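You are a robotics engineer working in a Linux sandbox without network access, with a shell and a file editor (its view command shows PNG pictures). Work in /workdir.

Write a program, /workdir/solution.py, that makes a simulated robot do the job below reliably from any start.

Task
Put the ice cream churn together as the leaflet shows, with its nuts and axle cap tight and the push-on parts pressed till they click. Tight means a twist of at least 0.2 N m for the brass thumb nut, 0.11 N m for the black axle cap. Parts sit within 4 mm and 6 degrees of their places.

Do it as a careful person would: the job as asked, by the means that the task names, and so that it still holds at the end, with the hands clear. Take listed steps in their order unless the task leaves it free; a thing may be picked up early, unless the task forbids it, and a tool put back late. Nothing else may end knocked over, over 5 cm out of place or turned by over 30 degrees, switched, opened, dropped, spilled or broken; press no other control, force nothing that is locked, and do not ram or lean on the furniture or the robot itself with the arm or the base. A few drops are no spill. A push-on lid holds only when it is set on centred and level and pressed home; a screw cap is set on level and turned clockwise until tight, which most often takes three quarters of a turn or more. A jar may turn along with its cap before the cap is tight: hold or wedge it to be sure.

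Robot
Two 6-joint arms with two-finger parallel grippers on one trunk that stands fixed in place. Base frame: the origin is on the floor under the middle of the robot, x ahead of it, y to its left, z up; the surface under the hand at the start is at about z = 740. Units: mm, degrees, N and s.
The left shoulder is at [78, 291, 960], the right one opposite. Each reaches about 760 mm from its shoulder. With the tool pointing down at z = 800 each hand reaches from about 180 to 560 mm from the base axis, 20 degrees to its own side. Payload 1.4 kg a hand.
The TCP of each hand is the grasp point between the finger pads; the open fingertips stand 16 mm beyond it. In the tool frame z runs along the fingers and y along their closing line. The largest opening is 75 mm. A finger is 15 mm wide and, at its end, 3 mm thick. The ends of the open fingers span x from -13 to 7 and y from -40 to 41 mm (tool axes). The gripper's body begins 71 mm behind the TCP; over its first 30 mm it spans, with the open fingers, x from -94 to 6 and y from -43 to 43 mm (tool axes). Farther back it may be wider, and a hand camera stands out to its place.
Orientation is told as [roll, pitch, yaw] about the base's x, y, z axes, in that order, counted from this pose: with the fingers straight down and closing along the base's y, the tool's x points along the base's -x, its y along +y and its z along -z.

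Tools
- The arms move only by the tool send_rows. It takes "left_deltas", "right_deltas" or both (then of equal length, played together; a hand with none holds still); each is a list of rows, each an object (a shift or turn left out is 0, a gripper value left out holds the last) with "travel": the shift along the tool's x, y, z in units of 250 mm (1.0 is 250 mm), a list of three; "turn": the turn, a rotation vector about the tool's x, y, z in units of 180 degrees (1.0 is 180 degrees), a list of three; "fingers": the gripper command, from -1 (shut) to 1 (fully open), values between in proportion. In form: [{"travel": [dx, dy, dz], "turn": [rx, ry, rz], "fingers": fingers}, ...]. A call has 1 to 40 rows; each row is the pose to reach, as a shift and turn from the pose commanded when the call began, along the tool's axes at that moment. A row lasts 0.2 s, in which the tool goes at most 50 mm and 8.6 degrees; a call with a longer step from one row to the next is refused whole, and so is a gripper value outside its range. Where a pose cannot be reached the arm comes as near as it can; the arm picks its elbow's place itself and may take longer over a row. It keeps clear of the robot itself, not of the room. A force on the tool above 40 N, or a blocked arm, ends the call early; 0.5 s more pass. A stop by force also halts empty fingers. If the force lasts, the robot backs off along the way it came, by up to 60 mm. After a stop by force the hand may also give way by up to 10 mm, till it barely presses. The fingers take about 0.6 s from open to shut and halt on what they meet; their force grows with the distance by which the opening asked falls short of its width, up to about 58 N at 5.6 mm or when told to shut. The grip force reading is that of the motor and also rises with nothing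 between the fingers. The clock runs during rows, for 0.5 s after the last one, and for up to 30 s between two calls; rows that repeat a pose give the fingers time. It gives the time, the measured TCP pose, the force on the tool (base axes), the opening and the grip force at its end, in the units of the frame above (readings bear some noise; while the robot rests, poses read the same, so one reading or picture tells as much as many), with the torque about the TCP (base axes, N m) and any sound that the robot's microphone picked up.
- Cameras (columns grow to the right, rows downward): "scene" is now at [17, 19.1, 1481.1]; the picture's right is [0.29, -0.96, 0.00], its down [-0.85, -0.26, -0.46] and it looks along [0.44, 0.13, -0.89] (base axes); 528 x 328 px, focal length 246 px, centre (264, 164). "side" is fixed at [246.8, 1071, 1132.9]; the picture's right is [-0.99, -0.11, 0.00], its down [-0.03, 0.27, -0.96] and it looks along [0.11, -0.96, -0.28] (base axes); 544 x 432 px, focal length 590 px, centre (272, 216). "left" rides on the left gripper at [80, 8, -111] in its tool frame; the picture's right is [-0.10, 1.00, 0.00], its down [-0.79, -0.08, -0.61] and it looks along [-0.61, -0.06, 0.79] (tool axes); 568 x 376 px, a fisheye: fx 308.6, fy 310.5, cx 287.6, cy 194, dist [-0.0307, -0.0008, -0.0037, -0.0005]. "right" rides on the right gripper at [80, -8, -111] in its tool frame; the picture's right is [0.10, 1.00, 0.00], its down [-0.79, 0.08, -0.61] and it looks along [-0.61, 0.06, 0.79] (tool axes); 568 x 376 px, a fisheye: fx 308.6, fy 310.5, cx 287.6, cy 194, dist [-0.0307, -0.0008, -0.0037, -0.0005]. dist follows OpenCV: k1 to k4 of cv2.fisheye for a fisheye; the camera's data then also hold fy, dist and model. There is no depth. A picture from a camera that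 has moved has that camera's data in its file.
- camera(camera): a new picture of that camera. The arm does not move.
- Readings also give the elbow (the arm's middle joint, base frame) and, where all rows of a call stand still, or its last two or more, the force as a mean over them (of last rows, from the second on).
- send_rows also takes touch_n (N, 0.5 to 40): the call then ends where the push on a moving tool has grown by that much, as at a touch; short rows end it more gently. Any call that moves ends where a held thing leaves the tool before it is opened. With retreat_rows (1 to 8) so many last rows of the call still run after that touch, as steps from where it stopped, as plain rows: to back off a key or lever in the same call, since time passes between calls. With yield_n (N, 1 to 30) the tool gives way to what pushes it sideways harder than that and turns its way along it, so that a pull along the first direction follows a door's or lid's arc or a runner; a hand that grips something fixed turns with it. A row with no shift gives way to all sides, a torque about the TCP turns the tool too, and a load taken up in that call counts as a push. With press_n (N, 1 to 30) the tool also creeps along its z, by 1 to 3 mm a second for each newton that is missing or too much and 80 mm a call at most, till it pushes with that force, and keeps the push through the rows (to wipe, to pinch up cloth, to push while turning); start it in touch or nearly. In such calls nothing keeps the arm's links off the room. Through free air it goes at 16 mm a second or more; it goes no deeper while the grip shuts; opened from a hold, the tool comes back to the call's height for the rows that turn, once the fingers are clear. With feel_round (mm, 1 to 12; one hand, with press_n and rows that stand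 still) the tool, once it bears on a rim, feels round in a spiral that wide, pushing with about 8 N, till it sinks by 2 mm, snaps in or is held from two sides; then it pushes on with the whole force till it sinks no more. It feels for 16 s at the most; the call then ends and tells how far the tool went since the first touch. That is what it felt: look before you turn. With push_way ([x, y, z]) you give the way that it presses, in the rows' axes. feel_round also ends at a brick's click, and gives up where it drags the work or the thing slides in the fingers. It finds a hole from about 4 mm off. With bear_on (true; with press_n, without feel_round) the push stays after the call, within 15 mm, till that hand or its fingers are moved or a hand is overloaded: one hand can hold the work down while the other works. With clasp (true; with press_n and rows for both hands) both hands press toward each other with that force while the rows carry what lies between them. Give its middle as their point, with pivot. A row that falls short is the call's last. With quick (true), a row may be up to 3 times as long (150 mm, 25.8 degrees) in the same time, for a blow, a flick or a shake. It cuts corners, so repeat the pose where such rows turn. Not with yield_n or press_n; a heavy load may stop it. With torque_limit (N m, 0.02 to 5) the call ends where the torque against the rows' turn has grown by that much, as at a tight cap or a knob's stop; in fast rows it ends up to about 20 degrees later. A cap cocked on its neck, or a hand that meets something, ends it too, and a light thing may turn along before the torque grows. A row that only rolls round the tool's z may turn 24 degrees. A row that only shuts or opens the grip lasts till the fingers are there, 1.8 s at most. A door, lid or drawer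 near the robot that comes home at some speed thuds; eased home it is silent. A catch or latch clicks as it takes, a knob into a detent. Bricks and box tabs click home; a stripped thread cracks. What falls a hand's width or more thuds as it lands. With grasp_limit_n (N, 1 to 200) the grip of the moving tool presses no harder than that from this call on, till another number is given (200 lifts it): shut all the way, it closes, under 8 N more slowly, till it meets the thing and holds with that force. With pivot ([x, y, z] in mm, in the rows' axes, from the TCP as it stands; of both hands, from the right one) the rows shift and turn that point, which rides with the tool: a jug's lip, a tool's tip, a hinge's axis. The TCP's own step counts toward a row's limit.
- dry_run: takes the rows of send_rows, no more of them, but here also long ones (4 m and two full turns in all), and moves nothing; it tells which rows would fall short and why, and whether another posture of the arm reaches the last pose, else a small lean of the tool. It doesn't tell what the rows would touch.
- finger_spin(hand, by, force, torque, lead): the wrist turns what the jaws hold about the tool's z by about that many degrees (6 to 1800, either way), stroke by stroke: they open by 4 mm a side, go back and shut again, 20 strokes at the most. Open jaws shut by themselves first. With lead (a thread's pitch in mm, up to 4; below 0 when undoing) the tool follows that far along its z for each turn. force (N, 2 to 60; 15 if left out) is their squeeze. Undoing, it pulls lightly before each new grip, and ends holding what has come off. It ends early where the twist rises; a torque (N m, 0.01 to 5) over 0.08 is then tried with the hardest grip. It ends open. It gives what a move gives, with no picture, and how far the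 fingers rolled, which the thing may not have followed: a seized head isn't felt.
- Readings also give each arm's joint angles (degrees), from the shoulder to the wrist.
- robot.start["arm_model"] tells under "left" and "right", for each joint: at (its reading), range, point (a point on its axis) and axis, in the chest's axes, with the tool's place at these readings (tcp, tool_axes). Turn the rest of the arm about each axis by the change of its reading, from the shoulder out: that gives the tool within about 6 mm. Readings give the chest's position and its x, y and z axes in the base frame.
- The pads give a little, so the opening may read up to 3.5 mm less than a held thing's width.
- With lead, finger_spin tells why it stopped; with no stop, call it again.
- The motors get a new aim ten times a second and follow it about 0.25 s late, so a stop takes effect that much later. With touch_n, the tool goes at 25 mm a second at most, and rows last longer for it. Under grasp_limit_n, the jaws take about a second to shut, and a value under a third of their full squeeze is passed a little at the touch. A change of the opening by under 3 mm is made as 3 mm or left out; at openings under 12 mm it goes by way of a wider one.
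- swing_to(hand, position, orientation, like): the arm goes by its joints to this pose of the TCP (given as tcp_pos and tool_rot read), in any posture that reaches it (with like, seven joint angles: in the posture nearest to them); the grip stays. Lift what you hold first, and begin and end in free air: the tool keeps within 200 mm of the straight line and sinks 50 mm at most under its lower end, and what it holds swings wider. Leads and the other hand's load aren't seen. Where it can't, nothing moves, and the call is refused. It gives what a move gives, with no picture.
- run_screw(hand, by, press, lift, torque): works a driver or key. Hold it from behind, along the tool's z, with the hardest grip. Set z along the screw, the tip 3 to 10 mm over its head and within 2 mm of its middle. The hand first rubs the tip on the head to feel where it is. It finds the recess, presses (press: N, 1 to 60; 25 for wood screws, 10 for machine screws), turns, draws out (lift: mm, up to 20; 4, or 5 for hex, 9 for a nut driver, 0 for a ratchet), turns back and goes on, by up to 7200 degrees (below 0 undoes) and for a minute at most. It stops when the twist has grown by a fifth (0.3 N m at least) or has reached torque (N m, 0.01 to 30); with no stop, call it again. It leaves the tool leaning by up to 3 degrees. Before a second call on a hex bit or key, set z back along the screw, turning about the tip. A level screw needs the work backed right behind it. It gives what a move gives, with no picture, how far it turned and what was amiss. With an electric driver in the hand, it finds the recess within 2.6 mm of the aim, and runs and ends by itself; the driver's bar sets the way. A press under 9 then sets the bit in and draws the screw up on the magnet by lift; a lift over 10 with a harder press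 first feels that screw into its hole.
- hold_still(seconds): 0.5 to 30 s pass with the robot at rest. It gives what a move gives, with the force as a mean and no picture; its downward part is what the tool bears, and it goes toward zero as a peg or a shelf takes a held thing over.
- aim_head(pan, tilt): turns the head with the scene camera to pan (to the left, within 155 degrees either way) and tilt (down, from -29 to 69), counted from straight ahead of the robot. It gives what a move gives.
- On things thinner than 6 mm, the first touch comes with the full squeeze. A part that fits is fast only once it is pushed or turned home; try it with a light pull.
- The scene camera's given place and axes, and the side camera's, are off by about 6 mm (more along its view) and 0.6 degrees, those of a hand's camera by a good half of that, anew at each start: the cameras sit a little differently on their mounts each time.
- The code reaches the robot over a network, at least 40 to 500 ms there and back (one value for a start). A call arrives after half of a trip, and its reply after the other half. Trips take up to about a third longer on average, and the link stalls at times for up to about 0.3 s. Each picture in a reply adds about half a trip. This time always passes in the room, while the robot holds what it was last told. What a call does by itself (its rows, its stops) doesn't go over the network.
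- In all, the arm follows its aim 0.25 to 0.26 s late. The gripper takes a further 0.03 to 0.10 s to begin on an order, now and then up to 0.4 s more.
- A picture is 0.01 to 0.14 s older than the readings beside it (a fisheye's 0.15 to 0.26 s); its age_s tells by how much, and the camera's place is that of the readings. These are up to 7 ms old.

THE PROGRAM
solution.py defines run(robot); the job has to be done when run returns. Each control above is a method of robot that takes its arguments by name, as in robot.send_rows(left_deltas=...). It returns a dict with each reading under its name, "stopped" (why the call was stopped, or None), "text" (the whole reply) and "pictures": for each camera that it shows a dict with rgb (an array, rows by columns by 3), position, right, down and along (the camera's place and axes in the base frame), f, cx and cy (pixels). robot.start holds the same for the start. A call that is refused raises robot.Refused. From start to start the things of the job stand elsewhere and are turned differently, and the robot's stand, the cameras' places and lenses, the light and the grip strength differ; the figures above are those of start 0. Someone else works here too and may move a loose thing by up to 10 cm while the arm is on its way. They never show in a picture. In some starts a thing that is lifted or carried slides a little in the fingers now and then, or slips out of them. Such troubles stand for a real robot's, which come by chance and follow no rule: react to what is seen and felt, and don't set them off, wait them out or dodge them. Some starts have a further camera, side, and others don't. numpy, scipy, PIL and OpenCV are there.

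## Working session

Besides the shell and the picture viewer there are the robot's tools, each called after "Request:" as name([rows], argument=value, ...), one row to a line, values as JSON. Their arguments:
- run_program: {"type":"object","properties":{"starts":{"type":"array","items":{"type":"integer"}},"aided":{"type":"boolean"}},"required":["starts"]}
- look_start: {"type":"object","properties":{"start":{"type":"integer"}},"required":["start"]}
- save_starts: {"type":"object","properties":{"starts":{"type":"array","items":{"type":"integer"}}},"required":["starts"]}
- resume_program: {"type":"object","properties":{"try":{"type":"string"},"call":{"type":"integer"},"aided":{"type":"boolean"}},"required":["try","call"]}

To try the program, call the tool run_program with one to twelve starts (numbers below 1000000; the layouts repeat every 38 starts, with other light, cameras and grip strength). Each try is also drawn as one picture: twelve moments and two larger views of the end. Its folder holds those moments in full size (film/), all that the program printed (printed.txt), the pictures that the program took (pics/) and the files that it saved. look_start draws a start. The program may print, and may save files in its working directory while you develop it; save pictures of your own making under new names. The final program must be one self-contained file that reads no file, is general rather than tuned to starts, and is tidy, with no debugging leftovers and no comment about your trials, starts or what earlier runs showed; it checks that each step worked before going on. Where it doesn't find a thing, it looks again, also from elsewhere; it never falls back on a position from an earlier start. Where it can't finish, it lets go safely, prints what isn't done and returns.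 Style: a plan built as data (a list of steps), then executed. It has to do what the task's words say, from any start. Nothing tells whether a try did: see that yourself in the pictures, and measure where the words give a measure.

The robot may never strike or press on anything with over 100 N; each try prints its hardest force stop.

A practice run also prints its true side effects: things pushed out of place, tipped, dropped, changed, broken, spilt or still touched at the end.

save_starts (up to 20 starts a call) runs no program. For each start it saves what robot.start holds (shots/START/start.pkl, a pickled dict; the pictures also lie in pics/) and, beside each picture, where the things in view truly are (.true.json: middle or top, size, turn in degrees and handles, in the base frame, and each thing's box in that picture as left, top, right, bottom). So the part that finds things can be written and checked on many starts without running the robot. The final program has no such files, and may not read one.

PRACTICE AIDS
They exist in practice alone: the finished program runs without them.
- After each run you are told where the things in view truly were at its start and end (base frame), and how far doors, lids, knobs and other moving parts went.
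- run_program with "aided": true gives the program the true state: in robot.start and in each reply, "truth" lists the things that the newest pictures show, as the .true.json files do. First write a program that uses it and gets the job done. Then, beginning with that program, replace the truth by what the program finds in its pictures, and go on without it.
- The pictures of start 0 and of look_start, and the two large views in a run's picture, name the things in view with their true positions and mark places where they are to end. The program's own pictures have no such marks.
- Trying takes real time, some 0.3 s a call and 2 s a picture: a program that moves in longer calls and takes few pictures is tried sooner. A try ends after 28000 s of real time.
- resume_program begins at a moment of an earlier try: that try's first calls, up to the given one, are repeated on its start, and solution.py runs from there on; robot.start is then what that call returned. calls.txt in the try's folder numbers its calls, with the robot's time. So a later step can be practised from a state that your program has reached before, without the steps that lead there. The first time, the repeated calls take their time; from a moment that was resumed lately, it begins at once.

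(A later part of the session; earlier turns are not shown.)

```bash
cd /workdir && sed -n 900,1400p solution.py
```

```text
                p = apply(np.float32(inv(view.camera) @ at(z=level)), self.spots)
                pixels = view.project(p)
                clear = sample(view.clear, pixels) * (norm(p) < 600)
                total = total + grain(sample(view.smooth, pixels) // 2, cv2.erode(clear, None))
            self.levels[level] = [self.padded(total[..., i] / (total[..., 2] + 1.5)) for i in (0, 1)]
        return self.levels[level]

    def outlined(self, points, directions):
        """For each cell, how well the chart's edges run along these edge points, once they are shifted there."""
        score = 0
        for p, (u, v, _) in zip(points, directions):
            straight, slanted = (self.shifted(layer, p) for layer in self.edges(p[2]))
            score = score + straight * np.float32(u * u - v * v) + slanted * np.float32(2 * u * v)
        return score / len(points)

    def lay(self, marks, layer, *ranges):
        """The pose, within these ranges of x, y and yaw, at which marks (x, y, weight) gather most from a layer."""
        for _ in range(2):
            x, y, yaw = grid(*ranges)
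            start, spin = x + 1j * y - complex(*self.spots[0, 0, :2]), 1j ** (yaw / 90)
            best = sum(weight * sample(layer, ((start + complex(dx, dy) * spin) / self.CELL)[:, None].view(float))
                       for dx, dy, weight in marks).argmax()
            ranges = [values[best] + np.linspace(-span, span, 17) for values, span in ((x, 8), (y, 8), (yaw, 3))]
        return at(x[best], y[best], TABLE) @ rz(yaw[best])

    def guesses(self, kind, rest, known):
        """Poses in which a part that rests this way up may well stand."""
        shape = SHAPES[kind]
        rest = rest @ pose(-shape.centre)
        rest = at(z=TABLE + 6 - apply(rest, shape.hull)[:, 2].min()) @ rest
        points, directions = sketch(kind, np.int32(np.round(2 * rest[2, :3]) + 2) @ [25, 5, 1])
        core, tint = apply(rest, shape.core[:24]), TINTS[kind]
        colour = self.padded(tint_share(self.views, self.spots + np.median(core[:, 2]) * UP, tint)) if tint else None
        poses, scores = [], []
        for spin in rz(np.arange(0, PERIODS[kind] if rest[2, 2] ** 2 > 0.5 else 360, 7.5)):
            score = self.outlined(apply(spin @ rest, points[:40]), rotate(spin @ rest, directions))
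            if tint:
                for p in apply(spin, core):
                    score = score + self.shifted(colour, p) * np.float32(0.5 / len(core))
                for p in apply(rz(np.arange(0, 360, 30)), (shape.radius + 8) * X):
                    score = score - self.shifted(colour, p) * np.float32(0.5 / 12)
            peaks = (score >= cv2.dilate(score, np.ones((5, 5)))) & (score > 0.3 * score.max())
            poses.append(pose(self.spots[peaks]) @ spin @ rest)
            scores.append(score[peaks])
        poses, scores = np.concatenate(poses), np.concatenate(scores)
        best = np.argsort(-scores)[:3000]
        for other in known:
            best = best[other.distance(apply(poses[best], shape.centre)) > 12]
        return best_apart(poses[best], scores[best], 12, 10) if len(best) else poses[:0]


def best_match(things):
    return max(things, key=lambda thing: thing.match)


def search(views, kind, known, poses, hints=()):
    """The likeliest pose of a part, with its match: near one of the rough poses, or right at one of the hints."""
    shape, rng = SHAPES[kind], np.random.default_rng(1)

    def colour(poses):
        return tint_share(views, apply(poses, shape.core[:20]), TINTS[kind]).mean(-1) if TINTS[kind] else 0.8

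    def score(poses):
        askew = wrap(angle(axis(poses), UP), 90) / 45
        return (edge_score(views, kind, poses) + 0.15) * (colour(poses) + 0.2) * (1 - 0.4 * askew ** 2)

    if not len(poses):
        return Thing(kind, np.eye(4))
    tilt = min(10, 300 / shape.radius)
    spread = [1.5, 1.5, 3, 10 if kind == "bridge" else tilt, tilt, tilt]
    for size, count in (1, 12), (0.8, 8), (0.6, 6), (0.45, 5), (0.3, 4), (0.2, 4):
        moves = rng.normal(size=(len(poses), 50, 6)) * spread * size
        moves[:, 0] = 0
        tries = poses[:, None] @ pose(shape.centre) @ twist(moves) @ pose(-shape.centre)
        scores = score(tries.reshape(-1, 4, 4)).reshape(len(poses), -1)
        elite = np.take_along_axis(moves, np.argsort(-scores)[:, :5, None], 1)
        poses = poses @ pose(shape.centre) @ twist(np.average(elite, 1, [6, 3, 2, 1, 1])) @ pose(-shape.centre)
        poses = best_apart(poses, scores.max(1), count, 4)
    twins = [origin(other.pose) for other in known if other.kind == kind]
    hints = [hint for hint in hints if all(norm(origin(hint) - twin) > 12 for twin in twins)]
    found = [Thing(kind, place) for place in [*poses, *hints]]
    for thing in found:
        adjust(views, [thing], (4, 3, 2, 1.5), known, steady=True)
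        thing.match *= (colour(thing.pose) + 0.2) * thing.sightings / (thing.sightings + 0.5 * len(shape.hull))
    return best_match(found)


def find_again(chart, thing, known, need=GOOD_MATCH):
    """Looks for a loose part, which most likely rests the same way up as before, but may have tipped over or
    lean on something. Tells whether it is there."""
    kind, centre = thing.kind, pose(thing.shape.centre)
    same, *others = sorted(RESTS[kind], key=lambda rest: abs(rest[2, 2] - thing.pose[2, 2] ** 2))
    found = search(chart.views, kind, known, chart.guesses(kind, same, known), [thing.pose, *thing.hints])
    if found.match < 2 * GOOD_MATCH:
        fits = [search(chart.views, kind, known, chart.guesses(kind, rest, known)) for rest in others]
        way, lean = grid(range(0, 360, 45), (20, 40))
        leaning = best_match([found, *fits]).pose @ centre @ rz(way) @ rx(lean) @ rz(-way) @ inv(centre)
        tipped = best_match([*fits, search(chart.views, kind, known, leaning, leaning)])
        found = tipped if tipped.match > 1.35 * max(found.match, need) else found
    if found.match > need:
        thing.pose = found.pose
    return found.match > need


def check_way_up(views, thing):
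    """Turns a two-faced part's pose over, if the faces that the views show of it say so."""
    over, line, deep = TWO_FACED[thing.kind]
    votes = 0
    for view, (sign, face) in itertools.product(views, ((1, thing.pose), (-1, thing.pose @ over))):
        lines = apply(inv(view.camera) @ face @ rz(range(0, 360, 15)), line)
        light = np.log(sample(view.smooth, view.project(lines)).sum(-1) + 20.0)
        shadow = (light[:, [0, -1]].min(1) - light.min(1)).mean()
        votes += sign * (shadow - deep) * max(70 - angle(axis(face), origin(view.camera) - thing.middle), 0)
    if votes > 0:
        thing.pose = thing.pose @ over


def find_churn(chart, churn):
    """The likeliest shift across the table of the pail with all that is mounted on it."""
    home, shifts = at(*-churn[0].middle[:2]), []
    edges = [(home @ view.camera, *edges_in_sight(view, churn, churn, 70)) for view in chart.views]
    points, directions = np.concatenate([[apply(camera, p), rotate(camera, ways)] for camera, p, ways in edges], 1)
    for spin in rz(np.arange(-90, 90, 3)):
        score = chart.outlined(apply(spin, points), rotate(spin, directions))
        shifts.append(pose(chart.spots.reshape(-1, 3)[score.argmax()]) @ spin @ home)
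    return shifts[sum(edge_score(chart.views, thing.kind, shifts @ thing.pose) for thing in churn).argmax()]


def find_leaflet(chart):
    """The leaflet shows on the table as a long pale strip with wood before it."""
    pale = np.subtract(*[tint_share(chart.views, chart.spots + (TABLE + 4) * UP, tint, 800) for tint in (PAPER, WOOD)])
    marks = [(dx, dy, np.sign(dx)) for dx in (-8, 8, -20, 20) for dy in range(-200, 201, 50)]
    marks += [(10, k * dy, weight) for k in (-1, 1) for dy, weight in ((203, 2), (222, -2), (240, -2), (270, -2))]
    return Thing("leaflet", chart.lay(marks, pale, range(450, 950, 8), range(-300, 500, 8), range(-30, 31, 3)))


def find_board(chart):
    """The pose of the blue board, whose rim stands in the way of the fingers."""
    blue = np.subtract(*[tint_share(chart.views, chart.spots + (BOARD - 2) * UP, tint) for tint in (BLUE, WOOD)])
    marks = [(k * dx, k * dy, -np.sign(out))
             for k, out, along in itertools.product((-1, 1), (-8, -2, 2, 8), range(-105, 106, 30))
             for dx, dy in ((120 + out, 1.25 * along), (along, 150 + out))]
    return chart.lay(marks, blue, range(250, 700, 8), range(-450, 100, 8), range(0, 180, 3))


def bare_table(chart):
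    """For each cell of the chart, how far it is from the boards and from the table's edge."""
    wood, glare = (tint_share(chart.views, chart.spots + TABLE * UP, tint) for tint in (WOOD, GLARE))
    bare = np.uint8(cv2.blur(wood + glare, (3, 3)) > 0.35)
    bare = cv2.morphologyEx(bare, cv2.MORPH_OPEN, np.ones((23, 23)))
    bare = cv2.morphologyEx(bare, cv2.MORPH_CLOSE, np.ones((29, 29)))
    return chart.CELL * cv2.distanceTransform(np.pad(bare * (wood.mean(0) > 0.25), 1), cv2.DIST_L2, 5)[1:-1, 1:-1]


# ---------------------------------------------------------------- moving an arm

WEIGHTS = {"can": 1.6, "dasher": 0.5, "lid": 0.5, "bridge": 1.0}


class Trouble(Exception):
    """A step did not go as planned."""


# The other two come up where a search or a fit is left with nothing to work on.
MISHAPS = (Trouble, ValueError, IndexError)


class Arm:
    """Drives one arm by its joints, making up for their softness and friction.

    `held` is the part in its fingers, and `pushed` the push-on part that it last brought to the churn.
    """

    STIFFNESS = np.radians([80, 80, 80, 10, 10, 10])
    FRICTION = np.array([0.25, 0.8, 0.45, 0.45, 0.4, 0.4])
    PARKED = np.array([-45, -15, 110, 80, 90, 0.0])
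    SHOULDER = np.eye(6)[1]
    WIDEST = 75.0

    def __init__(self, robot, name, pair):
        self.robot, self.name, self.side, self.pair = robot, name, SIDES[name], pair
        self.q, self.swing, self.fingers, self.held, self.pushed = np.zeros(6), 0, 1.0, None, None
        self.base = np.array([60, 300 * self.side])
        self.read(robot.start)
        self.aim, self.drift = self.q, np.eye(4)
        self.lags = np.outer([-1, 1], self.FRICTION)
        picture = self.lens = robot.start["pictures"].get(name) or self.picture()
        u, _, v = np.linalg.svd(np.transpose([picture["right"], picture["down"], picture["along"]]))
        self.calibration = Calibration(self.side, inv(links(self.side, self.q)[-1]) @ pose(picture["position"], u @ v))

    def read(self, reply):
        roll, pitch, yaw = reply[self.name + "_tool_rot"]
        q = joints_for(self.side, pose(reply[self.name + "_tcp_pos"]) @ rz(yaw) @ ry(pitch) @ rx(roll) @ ry(180))
        if abs(q[0] - self.q[0]) > 0.15:
            self.swing = np.sign(q[0] - self.q[0])
        self.q, self.opening, self.reply = q, reply[self.name + "_gripper_width"], self.listen(reply)

    def listen(self, reply):
        """A click, whenever it comes, tells that the push-on part is home."""
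        if any(word in reply["text"].partition("heard:")[2] for word in ("snap", "click")):
            for arm in self.pair:
                if arm.pushed:
                    arm.pushed.mounted = True
        return reply

    @property
    def tool(self):
        """The tool's true pose; `drift` is what the last picture showed it to be off the calibration."""
        return self.drift @ self.calibration.tool(self.q, self.swing)

    def joints(self, tool):
        """What the motors read at a tool pose. Where the arm falls just short of it, the hand leans outward."""
        tool = inv(self.drift) @ tool
        outward = pose(origin(tool)) @ rz(heading(origin(tool)[..., :2] - self.base))
        q = self.calibration.joints(tool, self.swing)
        for lean in ry(-np.arange(0.5, 6, 0.5)):
            if not (bent := q[..., 2:3] > 29).all():
                q = np.where(bent, q, self.calibration.joints(outward @ lean @ inv(outward) @ tool, self.swing))
        return q

    def margin(self, tools, rise=0):
        """Degrees to the nearest end of a joint's range, at these tool poses and `rise` above them.
        The elbow's last degrees count little, since they add little to the reach."""
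        q = np.array([self.calibration.rough_joints(at(z=z) @ tools) for z in {0, rise}])
        return np.fmin(joint_margin(q), 1 + (q[..., 2] - 13.8) ** 2 / 130).min(0)

    def picture(self):
        return self.listen(self.robot.camera(camera=self.name))["pictures"][self.name]

    def look(self):
        return View(self, self.picture())

    def steer_by(self, view):
        self.drift = view.tool @ inv(self.calibration.tool(view.q, view.swing))

    def play(self, aims, **options):
        """Sends one row for each set of joint aims."""
        batch = 10 if options.get("quick") else 20
        for some in np.split(aims, range(batch, len(aims) - 1, batch)):
            steps = untwist(inv(links(self.side, self.aim)[-1]) @ links(self.side, some)[-1])
            rows = [{"travel": list(s[:3] / 250), "turn": list(s[3:] / 180), "fingers": self.fingers} for s in steps]
            try:
                self.read(self.robot.send_rows(**{self.name + "_deltas": rows}, **options))
            except self.robot.Refused as refusal:
                raise Trouble(f"a move was refused: {refusal}") from refusal
            self.aim = some[-1]
            if self.reply["stopped"] or "out of reach" in self.reply["text"]:
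                why = self.reply["stopped"] or "out of reach"
                for arm in self.pair:
                    arm.rebase(self.reply)
                raise Trouble(f"the {self.name} arm was stopped: {why}")

    def rebase(self, reply):
        """Sets the aim to where the arm stands, since a stop of either arm changes the aims of both."""
        with contextlib.suppress(self.robot.Refused):
            self.read(reply)
            self.aim = self.q
            self.read(self.robot.swing_to(hand=self.name, position=reply[self.name + "_tcp_pos"],
                                          orientation=reply[self.name + "_tool_rot"]))

    def glide(self, aims, speed=1.0, rest=1):
        """Leads the aim through these joint angles at a share of the full speed, then rests some rows."""
        if np.isnan(aims).any():
            raise Trouble("a pose is out of reach")
        aims = np.vstack([self.aim, np.clip(aims, JOINT_RANGE[:, 0] + 0.3, JOINT_RANGE[:, 1] - 0.3)])
        fine = np.vstack([np.linspace(a, b, 12, endpoint=False) for a, b in zip(aims, aims[1:])] + [aims[-1]])
        tools = links(self.side, fine)[-1]
        steps = untwist(inv(tools[:-1]) @ tools[1:])
        gone = np.r_[0, np.cumsum(np.maximum(norm(steps[:, :3]) / 45, norm(steps[:, 3:]) / 8))] / speed
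        marks = np.linspace(0, gone[-1], int(gone[-1]) + 2)[1:]
        self.play(np.transpose([np.interp(np.r_[marks, [gone[-1]] * rest], gone, j) for j in fine.T]), quick=speed > 1)

    def lag(self, way):
        """How far the aim has to lead each joint to move it that way (-1, 0 or 1)."""
        lag = self.lags.mean(0) + way * (self.lags[1] - self.lags[0]) / 2
        if self.held:
            lag = lag + self.effort(apply(self.tool, self.held.middle), WEIGHTS.get(self.held.kind, 0.15) * UP)
        return lag

    def lead(self, postures, speed=1.0, rest=1, effort=0):
        """Takes the joints through these postures."""
        postures = np.vstack([self.q, postures])
        leads = self.lag(np.sign(np.diff(postures, axis=0))) + effort
        self.glide(np.stack([postures[:-1] + leads, postures[1:] + leads], 1).reshape(-1, 6), speed, rest)

    def move(self, postures, speed=1.0, rest=1):
        """Moves through free air, and learns how far the joints trail their aims."""
        before, goal = np.vstack([self.q, postures])[-2:]
        self.lead(postures, speed, rest)
        for lags, way in zip(self.lags, (-1, 1)):
            lags += 0.6 * np.clip(goal - self.q, -0.3, 0.3) * (np.sign(goal - before) == way)

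    def line(self, tool):
        """Postures along the straight line to a pose."""
        way = untwist(inv(self.tool) @ tool)
        return self.joints(self.tool @ twist(np.linspace(0, way, int(norm(way) / 12) + 2)[1:]))

    def slide(self, tool, speed=0.3, rest=1):
        self.lead(self.line(tool), speed, rest)

    def settle(self, tool, point, within, raised=0.0, tries=6):
        """Brings a point of the tool frame exactly to where this pose has it, but for `raised`
        degrees of the shoulder. The stiff joints stay where they stick once they are near."""
        lift = raised * self.SHOULDER
        for _ in range(tries):
            off = self.joints(tool) - self.q - lift
            off[abs(off) < [0.25, 0.15, 0.25, 0.5, 0.5, 0.25]] = 0
            spots = apply(self.drift @ self.calibration.tool(self.q + lift + off + np.eye(3, 6, 3) * [[1], [1], [0]],
                                                             np.sign(off[0]) or self.swing), point)[:, :2]
            slopes, miss = (spots[:2] - spots[2]).T, apply(tool, point)[:2] - spots[2]
            if norm(miss) < within and not off.any():
                break
            trim = np.linalg.solve(slopes.T @ slopes + 0.3 * np.eye(2), slopes.T @ miss)
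            off[3:5] += trim * (abs(trim) > within / 8)
            self.move(self.q + off, 0.03)

    def effort(self, point, force, moment=np.zeros(3)):
        """How far the aim has to lead the joints for a force at a point and a moment."""
        return joint_torques(self.side, links(self.side, self.q), point, force, moment) / self.STIFFNESS

    def bear(self, force):
        """Presses what it holds straight down, and eases off in all other directions."""
        effort = self.effort(apply(self.tool, origin(self.held.pose)), -force * UP)
        self.glide(self.q + self.lag(np.clip(2 * effort, -1, 1)) + effort, 0.1, 2)

    def relax(self, rest=1):
        self.glide(self.q + self.lag(0), 0.2, rest)

    def open(self, width):
        before, self.fingers = self.fingers, float(min(width, self.WIDEST) * 2 / self.WIDEST - 1)
        if self.fingers != before:
            self.play(np.tile(self.aim, (2, 1)))

    def shut(self, force):
        self.fingers = -1.0
        self.play(np.tile(self.aim, (6, 1)), grasp_limit_n=force)


def hand_balls(opening):
    """Balls (x, y, z, radius) in the tool frame that cover fingers, gripper and camera."""
    balls = []
    for z, back, thick, count in [(13, -4.5, 3, 4), (8, -9, 4, 4), (2, -14, 5, 5), (-6, -20, 6.5, 5), (-16, -27, 9, 5),
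                                  (-28, -35, 14, 4), (-42, -47, 20, 4), (-58, -68, 26, 4)]:
        balls += [(x, sign * (opening + thick) / 2, z, thick / 2)
                  for x in np.linspace(back, 7 - thick / 2, count) for sign in (-1, 1)]
    balls += [(x, y, -80, 17) for x in (-80, -56, -32, -8) for y in (-40, -20, 0, 20, 40)]
    balls += [(-44, 0, z, 42) for z in (-115, -150, -185)]
    return np.array(balls + [(x, 0, -122, 10) for x in (10, 35, 60)] + [(87, y, -120, 16) for y in (-9, 9)])


# ---------------------------------------------------------------- keeping clear, and looking

class Room:
    """The arms and everything known to stand around them.

    For each of the `spots` on the table, `bare` tells how far the bare table reaches around it. `board` is
    the pose of the blue board, and `workplace` is where the pail was last found to stand well.
    """

    def __init__(self, robot):
        self.arms = []
        self.arms += [Arm(robot, name, self.arms) for name in SIDES]
        self.things, self.rng = [], np.random.default_rng(0)
        self.spots = self.bare = self.board = None
        self.workplace = np.zeros(3)

    @property
    def churn(self):
        return [thing for thing in self.things if thing.mounted and not thing.holder]

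    @property
    def busy_arm(self):
        return max(self.arms, key=lambda arm: norm(arm.q - Arm.PARKED))

    def mounted(self, kind):
        return next(thing for thing in self.churn if thing.kind == kind)

    def shift_churn(self, shift):
        for thing in self.churn:
            thing.pose = shift @ thing.pose

    def others(self, *things):
        return [other for other in self.things if other not in things and not other.holder]

    def chart(self, views):
        chart = Chart(views, (150, -650), (880, 750))
        self.spots, self.bare, self.board = chart.spots, bare_table(chart), find_board(chart)
        return chart

    def bare_around(self, points):
        return sample(self.bare, (points[..., :2] - self.spots[0, 0, :2]) / Chart.CELL)

    def board_around(self, points):
        """How far the blue board reaches around each point; negative beside it."""
        return ([120, 150] - abs(apply(inv(self.board), points)[..., :2])).min(-1)

    def clearance(self, arm, tools, opening=None, spare=(), load=True):
        """Least gap between the arm, with what it holds, and the things not spared. The gap of the
        upper parts counts less, since they are less surely placed."""
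        frames = links(arm.side, np.nan_to_num(joints_for(arm.side, tools)))
        balls = hand_balls(arm.opening if opening is None else opening)
        if arm.held and load:
            hull = arm.held.shape.hull
            hull = apply(arm.held.pose, hull[::len(hull) // 70 + 1])
            balls = np.r_[balls, np.c_[hull, np.zeros(len(hull))]]
        forearm = np.linspace(origin(frames[2]), origin(frames[3]), 6, axis=-2)
        points = np.concatenate([apply(tools, balls[:, :3]), forearm], -2)
        radii = np.r_[balls[:, 3] + 4 * (balls[:, 2] < -50), [50] * 6]
        body = [norm(np.maximum(points[..., ::2] - [155, 880], 0)) - 18, norm(points[..., :2]) - 45,
                norm(points[..., :2] - arm.base * [1, -1]) - 70, norm(points - [*arm.base, 960]) - 65,
                points[..., 1] - WALL]
        gaps = np.min(body, 0) - radii
        gaps = np.minimum(gaps, points[..., 2] - np.where((radii < 3) & ("table" in spare), TABLE, BOARD + radii))
        for thing in self.things:
            if thing not in spare and not thing.holder:
                near = norm(points - thing.middle) < thing.shape.radius + radii + 25
                if near.any():
                    to_thing = thing.distance(points[near]) - np.broadcast_to(radii, near.shape)[near]
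                    gaps[near] = np.minimum(gaps[near], to_thing)
        return gaps.min(-1)

    def gap_at(self, arm, q):
        return self.clearance(arm, arm.calibration.tool(q))

    def passable(self, arm, a, b, gaps):
        """Whether the way between two postures keeps clear; near its ends their own gaps will do."""
        length = norm((b - a) * [8, 8, 6, 4, 3, 2])
        gone = np.linspace(0, length, int(length / 12) + 3)
        need = [np.interp(far, (0, 50, 160), (min(gap - 0.5, 6), np.clip(gap - 0.5, 2, 8), 15))
                for gap, far in zip(gaps, (gone, gone[::-1]))]
        return (self.gap_at(arm, np.linspace(a, b, len(gone))) >= np.minimum(*need)).all()

    def route(self, arm, goal):
        if joint_margin(goal) < -3:
            raise Trouble("a pose is out of reach")
        ends = np.array([arm.q, goal])
        gaps = self.gap_at(arm, ends)
        if self.passable(arm, *ends, gaps):
            return [goal]
        for size in (3, 6, 10, 15, 22, 30):
            stops = []
            for end, gap in zip(ends, gaps):
                near = end + size * self.rng.normal([0, -1, 0, 0, 0, 0], [0.5, 0.5, 0.8, 1, 0.3, 0.3], (16, 6))
                tool = links(arm.side, end)[-1]
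                near = np.r_[joints_for(arm.side, np.array([at(z=5 * size) @ tool, tool @ at(z=-5 * size)])), near]
                near = near[joint_margin(near) > 1]
                near = near[self.gap_at(arm, near) > 20][:5]
                stops.append([q for q in near if self.passable(arm, end, q, (gap, 20))])
            for a, b in sorted(itertools.product(*stops), key=lambda pair: norm(pair[0] - pair[1])):
                if self.passable(arm, a, b, (20, 20)):
                    return [a, b, goal]
        raise Trouble("no clear way was found")

    def go(self, arm, goal, rest=1):
        """Moves to a posture along a clear way."""
        way, arm.drift = self.route(arm, goal), np.eye(4)
        arm.move(way, 0.7 if arm.held else 1, rest)

    def make_way(self, arm=None):
        """Parks all arms but this one."""
        for other in self.arms:
            if other is not arm and norm(other.q - Arm.PARKED) > 5:
                self.go(other, Arm.PARKED)

    def rise(self, arm):
        """Lifts the hand straight up, till it is clear or can go no higher."""
        tools = at(z=np.arange(10, 150, 10)) @ arm.tool
        way = arm.joints(tools)
        if count := (np.minimum.accumulate(joint_margin(way)) > 0).sum():
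            arm.lead(way[:1 + np.minimum(self.clearance(arm, tools[:count]), 25).argmax()], 0.2)

    def viewpoints(self, arm, marks, distance, count, like):
        """Clear postures, not far from `like`, that show the marks from different sides."""
        n, middle, mount = 3000, marks.mean(0), arm.calibration.mount
        out = heading(middle - [60, 300 * arm.side, 0])
        lean = rz(out) @ ry(-self.rng.uniform(-10, 45, n)) @ rx(self.rng.normal(0, 12, n))
        facing = lean @ rz(self.rng.uniform(-115, 115, n)) @ ry(180) @ pose(rotation=mount[:3, :3])
        ray = unit(np.c_[self.rng.normal(0, 0.15, n), self.rng.uniform(-0.45, 0.05, n), np.ones(n)])
        cameras = pose(middle) @ facing @ pose(-ray * distance * self.rng.uniform(0.9, 1.35, (n, 1)))
        q = arm.calibration.rough_joints(cameras @ inv(mount))
        ways = unit(origin(cameras) - middle)
        keep = np.flatnonzero((joint_margin(q) > 3) & (ways[:, 2] > 0.4))[:400]
        keep = keep[self.gap_at(arm, q[keep]) > 20]
        if not len(keep):
            raise Trouble("there is no place to look from")
        q, cameras, ways = q[keep], cameras[keep], ways[keep]
        p = apply(inv(cameras), marks).reshape(-1, 3)
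        lens = View(arm, arm.lens)
        seen = sample(lens.clear, lens.project(p)) > 0
        for thing in self.things:
            if thing.holder is arm:
                seen &= ~thing.shape.hides(apply(inv(thing.pose) @ mount, p), origin(inv(thing.pose) @ mount))
            elif not thing.holder and thing.kind != "cover":
                eyes = np.repeat(origin(inv(thing.pose) @ cameras), len(marks), 0)
                seen &= ~thing.shape.hides(np.tile(apply(inv(thing.pose), marks), (len(q), 1)), eyes)
        merit = 3 * seen.reshape(len(q), -1).mean(1) - norm(q - like) / 120 - norm(origin(cameras) - middle) / distance
        chosen = []
        for _ in range(count):
            chosen.append(merit.argmax())
            merit = merit - 1.2 * np.exp(-(angle(ways, ways[chosen[-1]]) / 28) ** 2)
        return q[chosen[::-1]]
```

```bash
cd /workdir && sed -n 1400,1880p solution.py
```

```text
        return q[chosen[::-1]]

    def look_at(self, arm, marks, distance, count, like):
        views = []
        for q in self.viewpoints(arm, marks, distance, count, like):
            self.go(arm, q, rest=3)
            views.append(arm.look())
        return views


# ---------------------------------------------------------------- taking stock

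# Joint angles from which the hands' cameras see the whole table, each spot from several sides.
SURVEY = {
    "left": [(-33, 30, 81, 79, 53, 92), (13, 10, 96, 72, 59, 109), (20, 48, 27, 85, 90, 100),
             (35, 12, 76, 73, 99, 97), (37, -1, 109, 64, 112, 82), (60, 16, 98, 72, 130, -109),
             (47, 19, 79, 70, 122, -105), (22, 49, 27, 85, 110, -100), (0, 17, 83, 81, 128, -96),
             (-25, -6, 119, 30, 99, -107), (-29, -11, 105, 59, 88, -76), (-22, 8, 80, 84, 90, 0),
             (-5, 5, 88, 78, 83, -10)],
    "right": [(-28, 30, 81, 79, 56, 92), (-10, 5, 90, 75, 80, 70), (13, 10, 96, 72, 59, 109),
              (12, 48, 27, 85, 90, 100), (35, 12, 76, 73, 99, 97), (37, -1, 109, 64, 112, 82),
              (35, 10, 78, 84, 90, 0), (60, 16, 98, 72, 130, -109), (47, 19, 79, 70, 122, -105),
              (38, 49, 27, 85, 105, -100), (40, -6, 119, 45, 99, -107), (25, -11, 105, 69, 88, -56),
              (8, 8, 82, 82, 83, 10)],
}
STOCK = ["pail", "bridge", "large gear", "crank", "nut", "nut", "small gear", "grip", "lid", "can", "dasher",
         "cap", "cover"]


def survey(room):
    """Looks over the table with both hands, calibrates them and finds every part."""
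    views = []
    for arm in room.arms:
        arm.move(Arm.PARKED)
    for arm in room.arms:
        for q in SURVEY[arm.name]:
            arm.move(q, rest=3)
            views.append(arm.look())
        arm.move(Arm.PARKED)
        calibrate_mount(arm, [view for view in views if view.arm is arm])
    calibrate_by_details(room.arms, views)
    room.things = [find_leaflet(Chart(views, (420, -550), (1000, 750)))]
    chart = room.chart(views)
    for kind in STOCK:
        guesses = chart.guesses(kind, LYING if kind == "grip" else UPRIGHT, room.things)
        room.things.append(search(views, kind, room.things, guesses))
    parts = room.things[1:]
    parts[0].expect(level(parts[0].pose, TABLE), (8, 8, 0.3, 0.1, 0.1, 30))
    adjust(views, parts, (3, 2, 2), parts, room.arms)
    for part in parts[1:]:
        part.expect_at_rest(0.5)
    adjust(views, parts, (2, 1.5, 1.5), parts, room.arms)
    if doubtful := [part for part in parts if part.match < GOOD_MATCH]:
        survey_again(room, doubtful)


def survey_again(room, things):
    """Looks over the whole table again, from new places, for parts that may have been moved.
    Returns those that were seen."""
    views = []
    for arm in room.arms:
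        room.make_way(arm)
        for q in SURVEY[arm.name] + room.rng.uniform(-2, 2, (len(SURVEY[arm.name]), 6)):
            if room.gap_at(arm, q) > 20:
                room.go(arm, q, rest=3)
                views.append(arm.look())
    chart = room.chart(views)
    return [thing for i, thing in enumerate(things)
            if find_again(chart, thing, room.others(*things[i:]), 0.6 * GOOD_MATCH)]


# ---------------------------------------------------------------- choosing grasps

PAD = np.array([-0.5, 0, 9])
ROUND, ACROSS = tuple(range(0, 360, 15)), (0, 180)


@dataclass(frozen=True)
class Hold:
    """A way to hold a part: where the pads' ends meet it, how wide it is there, and the grip force."""
    point: tuple
    width: float
    force: float = 50
    yaws: tuple = ROUND
    tilts: range = range(-50, 55, 5)
    around: tuple = (0,)
    cost: float = 0
    roll: float = 0

    @property
    def slack(self):
        """How much wider a part is to fingers that meet it askew."""
        return round(12 * abs(np.sin(np.radians(2 * self.roll))))

    def met(self, opening):
        return max(self.width - 4, 1) < opening < self.width + self.slack + 3

    def tool(self, yaw, tilt):
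        """The tool's pose in the part's frame. A tilted finger holds higher, since its corner dips."""
        return (pose(self.point) @ rx(self.roll) @ at(z=4 * abs(np.sin(np.radians(tilt))))
                @ rz(yaw) @ ry(180 - tilt) @ pose(-PAD))


HOLDS = {
    "pail": [Hold((0, 73.3, 99), 9, 58, ACROSS, range(0, 60, 5), ROUND)],
    "can": [Hold((0, 40.5, 91), 4, 50, ACROSS, range(0, 60, 5), ROUND),
            Hold((0, 40.5, 95), 4, 58, ACROSS, range(55, 75, 5), ROUND, cost=1)],
    "dasher": [Hold((0, 0, 79), 14), Hold((0, 0, 112), 8, tilts=range(0, 85, 5), cost=0.5)],
    "lid": [Hold((0, 0, 16.5), 26)],
    "bridge": [Hold((x, 0, 8.5), 54, yaws=ACROSS, cost=abs(x - 10) / 40) for x in (-10, 10, 25, 50)]
    + [Hold((36, 0, 22), 8, 58, cost=1)],
    "nut": [Hold((0, 0, 9), 26), Hold((0, 0, 13), 26, cost=0.7),
            Hold((0, 0, 11), 26, tilts=range(-130, 135, 10), cost=4, roll=180)],
    "large gear": [Hold((0, 0, 18), 20.6)],
    "small gear": [Hold((0, 0, 7.6), 24), Hold((0, 0, 4), 24, tilts=range(-130, 135, 10), cost=4)],
    "cover": [Hold((x, 0, 12), 60, 35, ACROSS, cost=abs(x) / 20) for x in (-15, 0, 15)],
    "crank": [Hold((0, 0, 7.6), 28, yaws=tuple(yaw for yaw in ROUND if abs(wrap(yaw, 180)) <= 30)),
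              Hold((60, 0, 18.5), 7.6, 58, (90, 270), range(-130, 135, 5), cost=12)],
    "cap": [Hold((0, 0, 8), 23.6), Hold((0, 0, 7), 23.6, tilts=range(-130, 135, 10), cost=4, roll=180)],
    "grip": [Hold((0, 0, 20), 23, tilts=range(-90, 150, 5)), Hold((0, 0, 8), 22, tilts=range(30, 150, 5), cost=1),
             Hold((0, 0, 19), 38, 20, ACROSS, range(1), range(0, 360, 3), cost=4, roll=90)]
    + [Hold((0, 0, 19), width, 30, ACROSS, range(-150, 155, 4), range(0, 360, 4), cost=7, roll=roll)
       for width, roll in ((23, 33), (38, 70), (38, 55))],
}


@dataclass
class Grasp:
    """`tool` is the tool's pose in the part's frame; `ends` are the poses that the part may be taken to."""
    cost: float = np.inf
    arm: Arm = None
    hold: Hold = None
    tool: np.ndarray = None
    ends: np.ndarray = None

    def __lt__(self, other):
        return self.cost < other.cost


@cache
def hold_poses(kind, hold):
    """The tool's poses in the part's frame in which the open hand clears the part."""
    around, yaw, tilt = grid(hold.around, hold.yaws, hold.tilts)
    tools = rz(around) @ hold.tool(yaw, tilt)
    balls = hand_balls(hold.width + hold.slack + 10)
    return tools[(SHAPES[kind].distance(apply(tools, balls[:, :3])) - balls[:, 3]).min(1) > 1.5]


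def strain(arm, tools, rise):
    """How awkward it is to be at these tool poses and `rise` above them; infinite where it can't be done."""
    margin = arm.margin(tools, rise)
    return np.where(margin > 2, 6 / np.maximum(margin, 1), np.inf) + (angle(axis(tools), -UP) / 40) ** 2


def crowding(room, arm, tools, opening, spare):
    gap = room.clearance(arm, tools, opening, (*spare, "table"), load=False)
    return np.where(gap > 0.5, 3 / np.clip(gap, 0.5, 8), np.inf)


def scraping(room, tools, hold):
    """How near the closing fingertips would come to the blue board, and most of all to its rim."""
    gone = np.outer((-1, 1), (hold.width + hold.slack) / 2 + np.arange(-1, 12, 3)).ravel()
    tips = apply(tools, np.array([(x, y, z) for x, z in ((6, 15), (-5, 15), (-14, 2)) for y in gone]))
    floor = np.maximum(BOARD + 1 - tips[..., 2], 0) * (room.board_around(tips) > 0)
    rim = np.maximum(4 - SHAPES["board"].distance(apply(inv(room.board), tips)), 0)
    return floor.max(-1) + rim.max(-1) ** 2 / 3


def blindness(room, tools):
    """How badly the camera would see the churn: past the fingers, or from too low an angle."""
    behind = dot(axis(tools, 0)[..., :2], (origin(tools) - room.mounted("pail").middle)[..., :2])
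    low = angle(2 * axis(tools, 0) - 3 * axis(tools), UP) - 45
    return np.clip(behind / 90, 0, 1) + (np.maximum(low, 0) / 22) ** 2


def cheapest(costs, surcharge, batch=40, rounds=12):
    """Cost and index of the best choice, working out the slow surcharge only where it can matter."""
    order, best = np.argsort(costs)[:batch * rounds], (np.inf, 0)
    for some in np.split(order, range(batch, len(order), batch)):
        some = some[costs[some] < best[0] - 0.5]
        if len(some):
            best = min(best, *zip(costs[some] + surcharge(some), some))
    return best


def plan_grasp(room, thing, start, ends, rise, arms):
    """The best grasp to take a part from its start to one of the ends, coming from `rise` above it.
    After each miss, chance has more of a say."""
    best, moving = Grasp(), room.churn if thing.mounted else [thing]
    for arm, hold in itertools.product(arms, HOLDS[thing.kind]):
        if hold.cost > best.cost or hold.slack and ends[0, 2, 2] > 0.7:
            continue
        tools, opening = hold_poses(thing.kind, hold), hold.width + hold.slack + 16
        first = hold.cost + np.maximum(strain(arm, start @ tools, 12), strain(arm, start @ tools @ at(z=-32), 0))
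        first += scraping(room, start @ tools, hold) + room.rng.uniform(0, 2 * thing.misses, len(tools))
        for back in (0, 32):
            tools, first = tools[first < np.inf], first[first < np.inf]
            if len(tools):
                first += crowding(room, arm, start @ tools @ at(z=-back), opening, [thing]) / 2
        tools, first = tools[first < np.inf], first[first < np.inf]
        if len(tools):
            lasts = (ends @ tools[:, None]).reshape(-1, 4, 4)
            cost, choice = cheapest(np.repeat(first, len(ends)) + 2 * strain(arm, lasts, rise) + blindness(room, lasts),
                                    lambda some: crowding(room, arm, lasts[some], hold.width + 8, moving))
            best = min(best, Grasp(cost, arm, hold, tools[choice // len(ends)], ends))
    return best


def resting(kind, rests):
    """Poses of a part that rests these ways up on the table, with its middle over the origin."""
    rests = rests @ pose(-SHAPES[kind].centre)
    return at(z=TABLE - apply(rests, SHAPES[kind].hull)[..., 2].min(-1)) @ rests


def free_spots(room, thing, more=0):
    """Shifts to places on the table or the blue board where a part can wait: those within easiest
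    reach of either arm and of both, and some more."""
    spots = room.spots[::5, ::5].reshape(-1, 3)
    spots = spots + np.outer(room.board_around(spots) > 0, (BOARD - TABLE) * UP)
    reach = norm(thing.shape.hull[:, :2] - thing.shape.centre[:2]).max()
    gaps = [other.distance(spots + z * UP) for other in room.others(thing) for z in (BOARD + 5, BOARD + 115)]
    gap = np.min([spots[:, 1] - WALL, *gaps], 0) - reach
    free = np.minimum(np.maximum(room.bare_around(spots), room.board_around(spots)) - reach, gap) > 25
    spots, gap = spots[free], gap[free]
    if not len(spots):
        return spots
    far = np.array([abs(norm(spots[:, :2] - arm.base) - 400) + np.maximum(130 - gap, 0) for arm in room.arms])
    return spots[np.unique([*far.argmin(1), far.max(0).argmin(), *room.rng.integers(len(spots), size=more)])]


def plan_move(room, thing, seats, rise, arms):
    """The grasp that takes a part to its seat or, where that is awkward, to a place from where it is easy. A small
    part that is turned up on the way is let go a little short of its rest, to keep the hand off the table."""
    best = direct = plan_grasp(room, thing, thing.pose, seats, rise, arms)
    least = direct.cost - 1
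    if least < 6.5:
        return best
    period, lean = PERIODS[thing.kind], angle(axis(thing.pose), UP)
    short = 22 * (lean > 60 and thing.shape.radius < 18)
    rests, alike = rz(np.arange(0, 360 if short else period, 45)), rz(np.arange(0, 360, 15 if period < 90 else period))
    if lean > 45:
        rests = np.concatenate([rests, *[rz(ROUND[::3]) @ rest for rest in RESTS[thing.kind][1:]]])
    for spot, rest in itertools.product(pose(free_spots(room, thing)), rests):
        onward = plan_grasp(room, thing, spot @ resting(thing.kind, rest), seats, rise, room.arms).cost
        if onward < least:
            ends = resting(thing.kind, rest @ rx(short * (lean - angle(axis(rest), UP) > 60)) @ alike)
            first = plan_grasp(room, thing, thing.pose, spot @ ends, 15, arms)
            if first.cost / 2 + onward < least:
                best, least = first, first.cost / 2 + onward
    return best


def pail_trouble(room, places):
    """How hard it would be to work on the pail at these poses."""
    loose, cost = [thing for thing in room.things if not thing.mounted and not thing.step], 0
    for arm in room.arms:
        out = origin(places)[..., :2] - arm.base
        crosswise = np.sin(np.radians(heading(out) - heading(axis(places, 0)))) ** 2
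        share = sum(np.sign(thing.middle[1]) == arm.side for thing in loose if thing.kind in HOLDS) / 8
        cost = cost + share * (np.maximum(norm(out) - 420, 0) / 50) ** 2 * (1 + crosswise)
    for thing in loose:
        gap = norm(origin(places)[..., None, :2] - apply(thing.pose, thing.shape.hull[::9])[:, :2]).min(-1)
        cost = cost + (np.maximum(165 - gap, 0) / 35) ** 2
    return cost + (np.maximum(300 - origin(places)[..., 0], 0) / 30) ** 2


def better_pail_place(room):
    """A pose to which the pail is worth dragging across the bare table, or None."""
    start = level(room.mounted("pail").pose)
    shifts = np.c_[*grid(range(-200, 50, 10), range(-200, 200, 10), 0)]
    ways = origin(start) + np.linspace(0 * shifts, shifts, 8)
    room_left = [room.bare_around(ways) - 85]
    room_left += [thing.distance(ways + 15 * UP) - (115 if thing.shape.radius > 60 else 85)
                  for thing in room.others(*room.churn)]
    shifts = shifts[np.all([left >= np.minimum(left[0] - 1, 0) for left in room_left], (0, 1))]
    which, spin = grid(range(len(shifts)), range(-60, 61, 15))
    places = pose(shifts[which]) @ start @ rz(spin)
    costs = pail_trouble(room, places) + norm(shifts[which]) / 80 + abs(spin) / 90
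    return places[costs.argmin()] if costs.min() < pail_trouble(room, start) - 1.5 else None


def plan_stroke(room, thing, place):
    """The arm, and the tool's poses every 3 degrees in the part's frame, for the best clockwise stroke."""
    hold, best = HOLDS[thing.kind][0], (0, None, None)
    for arm, tilt in itertools.product(room.arms, range(-10, 55, 5)):
        tools = hold.tool(np.arange(540, 0, -3), tilt)
        good = arm.margin(place @ tools, 30) > 6
        if good.any():
            good[good] = crowding(room, arm, place @ tools[good], hold.width + 12, [thing]) < np.inf
        for ok, run in itertools.groupby(range(len(tools)), good.__getitem__):
            run = list(run)
            run = run[max(len(run) - 61, 0) // 2:][:61]
            if ok and len(run) > 6 and len(run) / (1 + abs(tilt) / 30) > best[0]:
                best = len(run) / (1 + abs(tilt) / 30), arm, tools[run]
    if not best[0]:
        raise Trouble(f"no hand can turn the {thing.kind}")
    return best[1:]


# ---------------------------------------------------------------- picking up and putting down

SLIP = 25  # How much lower a part is taken to hang when the fingers have lost it and caught it again.


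def marks_of(thing):
    points = thing.shape.outline(thing.shape.centre + 300 * thing.pose[2, :3] + 1)[0]
    return apply(thing.pose, points[::len(points) // 20 + 1])


def locate_part(room, thing, views, reach):
    return find_again(Chart(views, thing.middle - reach, thing.middle + reach), thing, room.others(thing))


def locate_churn(room, pail, views, reach):
    """Measures all that is mounted, after a search if the pail has been moved. Tells whether it is there."""
    def locked():
        if np.median([lock_on(view, room.churn, room.things) for view in views]) > 0.28:
            return True
        for view in views:
            view.place(np.zeros(6))
        return False

    if not locked():
        shift = find_churn(Chart(views, pail.middle - reach, pail.middle + reach), room.churn)
        room.shift_churn(shift)
        if not locked():
            room.shift_churn(inv(shift))
            return False
    for view in views:
        view.scatter = View.SCATTER
    for reaches in (2,), (3, 2, 1.5):
        respin(views, room.churn, room.things, 50)
        for thing in room.churn:
            if thing.kind in SPINNING:
                respin(views, [thing], room.things, PERIODS[thing.kind])
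            place = thing.step.seats(room)[0] if thing.step else level(pail.pose, TABLE)
            if thing.kind == "grip" and norm(origin(thing.pose - place)) > 6:
                thing.pose = place
            thing.expect(pose(origin(place)) @ rz(heading(axis(thing.pose, 0))), SEATED)
        adjust(views, room.churn, reaches, room.things)
    return True


def seek_out(room, arm, thing, like, locate):
    """Finds a thing near where it was last seen and returns close views of it, or None.
    Where it has gone, looks again from farther off."""
    extra = 0
    room.make_way(arm)
    arm.open(Arm.WIDEST)
    for _ in range(5):
        middle = thing.middle
        views = room.look_at(arm, marks_of(thing), 150 + thing.shape.radius + extra, 3, like)
        if not locate(room, thing, views, thing.shape.radius + 70 + extra):
            if extra > 150:
                break
            extra += 100
        elif extra or norm(thing.middle - middle) > 25:
            extra = 0
        else:
            return views
    return None


def inspect(room, arm, thing, like):
    if views := seek_out(room, arm, thing, like, locate_part):
        if thing.kind in TWO_FACED and (thing.misses or thing.pose[2, 2] < 0.7):
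            check_way_up(views, thing)
        thing.expect_at_rest(1)
        adjust(views, [thing], (2, 1.5, 1.5), room.things)
    return views


def inspect_churn(room, arm):
    if views := seek_out(room, arm, room.mounted("pail"), arm.q, locate_churn):
        return views
    raise Trouble("the pail is nowhere to be seen")


def take_hold(room, thing, grasp, views):
    """Brings the open fingers to a part, with a last look from close by, and shuts them on it."""
    arm, group = grasp.arm, room.churn if thing.mounted else [thing]
    arm.open(grasp.hold.width + grasp.hold.slack + 16)
    room.go(arm, arm.joints(thing.pose @ grasp.tool @ at(z=-32)), rest=3)
    view, match = arm.look(), thing.match
    if lock_on(view, group, room.things) < 0.5 * match and thing.sightings > 30:
        raise Trouble(f"the {thing.kind} has moved")
    if not thing.mounted:
        view.scatter = 1.5 * View.SCATTER
        thing.expect_at_rest(1)
        adjust(views + [view], [thing], (2, 1.5), room.things)
    arm.steer_by(view)
    tool, free_lags = thing.pose @ grasp.tool, arm.lags.copy()
    arm.slide(tool, 0.2)
    for within in np.arange(1.5, 5, 0.5):
        arm.settle(tool, PAD, 0.6, tries=1)
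        if there := norm(apply(arm.tool, PAD) - apply(tool, PAD)) < within:
            break
    arm.lags = free_lags
    if not there:
        raise Trouble(f"the fingers did not get to the {thing.kind}")
    arm.shut(grasp.hold.force)
    if not grasp.hold.met(arm.opening):
        raise Trouble(f"the fingers missed the {thing.kind}")


def pallor(thing, view):
    """For the black cap, how much of its place doesn't show black; 1 for other parts. Its edges alone can
    mislead: few of them show before a dark ground, and the crank's hub has much the same outline."""
    if thing.kind != "cap":
        return 1
    pixels = view.project(apply(thing.seen_from(view), thing.shape.core))
    seen = sample(view.clear, pixels)
    return 1 - (seen * tinted(sample(view.smooth, pixels), TINTS["cap"])).sum() / (seen.sum() + 1)


def fit_in_hand(room, thing, view):
    """Fits a held part to a view, searching more widely if it matches worse than before. The farther it
    would have slid, the better it has to match. Returns how far it is off its expected place, along the
    camera's ray and across."""
    mount, usual, pale, found = view.arm.calibration.mount, thing.match, pallor(thing, view), []
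    for spread in IN_HAND, (6, 0.3, 6, 2, 12, 2):
        start = thing.pose
        for move in likely_moves(view, [thing], room.things, spread, inv(mount) @ pose(PAD)):
            thing.pose = mount @ move @ inv(mount) @ start
            adjust([view], [thing], (3, 2, 1.5), room.things, steady=True)
            slid = norm(origin((thing.pose - thing.expected) @ thing.frame))
            trust = 0.92 ** len(found) * np.exp(-(slid / 14) ** 2) * (pallor(thing, view) < 1.3 * pale + 0.005)
            found.append((thing.match * trust, thing.match, thing.pose))
        _, thing.match, thing.pose = max(found, key=lambda fit: fit[0])
        if thing.match > 0.7 * usual or pale < 0.02:
            break
    off = thing.middle - apply(thing.expected, thing.shape.centre)
    return dot(off, thing.ray), norm(np.cross(off, thing.ray))


def lift(room, arm):
    """Lifts the held part, but lets go again if something hangs on to it. A nut or cap that hangs on to
    the churn has caught on its thread."""
    thing, low = arm.held, arm.q
    room.rise(arm)
    if arm.reply[arm.name + "_contact_force"][2] < (-10 if thing.kind in WEIGHTS else -4.7):
        arm.lead(low, 0.1)
        release(room, arm)
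        thing.mounted = thing.kind in ("nut", "cap") and thing.middle[2] > room.mounted("pail").middle[2]
        raise Trouble(f"something came along with the {thing.kind}")


def pick(room, thing, grasp, views):
    arm = grasp.arm
    take_hold(room, thing, grasp, views)
    off = (apply(inv(arm.tool) @ thing.pose @ grasp.tool, PAD) - PAD) * [1, 0, 1]
    arm.held, thing.holder, thing.hold, thing.farther = thing, arm, grasp.hold, 0
    if origin(thing.pose)[2] < BOARD + 30:
        thing.home = thing.pose
    thing.pose = pose(off) @ inv(grasp.tool)
    thing.expect(thing.pose, IN_HAND, grasp.tool @ pose(PAD))
    thing.farther = np.clip(fit_in_hand(room, thing, arm.look())[0], -3.5, 3.5)
    thing.pose = pose(-thing.farther * thing.ray) @ thing.pose
    thing.expect(thing.pose, IN_HAND, thing.frame)
    lift(room, arm)


def follow(room, thing, view):
    """Measures a held part again, since it may have slid in the fingers. A small shift that shows
    only in its size is not to be trusted."""
    if not thing.hold.met(view.opening):
        raise Trouble(f"the {thing.kind} has slipped")
    along, across = fit_in_hand(room, thing, view)
    if across < 1.2 and abs(along) < 3.5:
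        thing.pose = pose(-along * thing.ray) @ thing.pose


def release(room, arm):
    """Eases off, opens the fingers and lifts them clear."""
    arm.relax()
    if thing := arm.held:
        thing.pose, thing.holder, arm.held = arm.tool @ thing.pose, None, None
    arm.open(arm.opening + 12)
    room.rise(arm)
```

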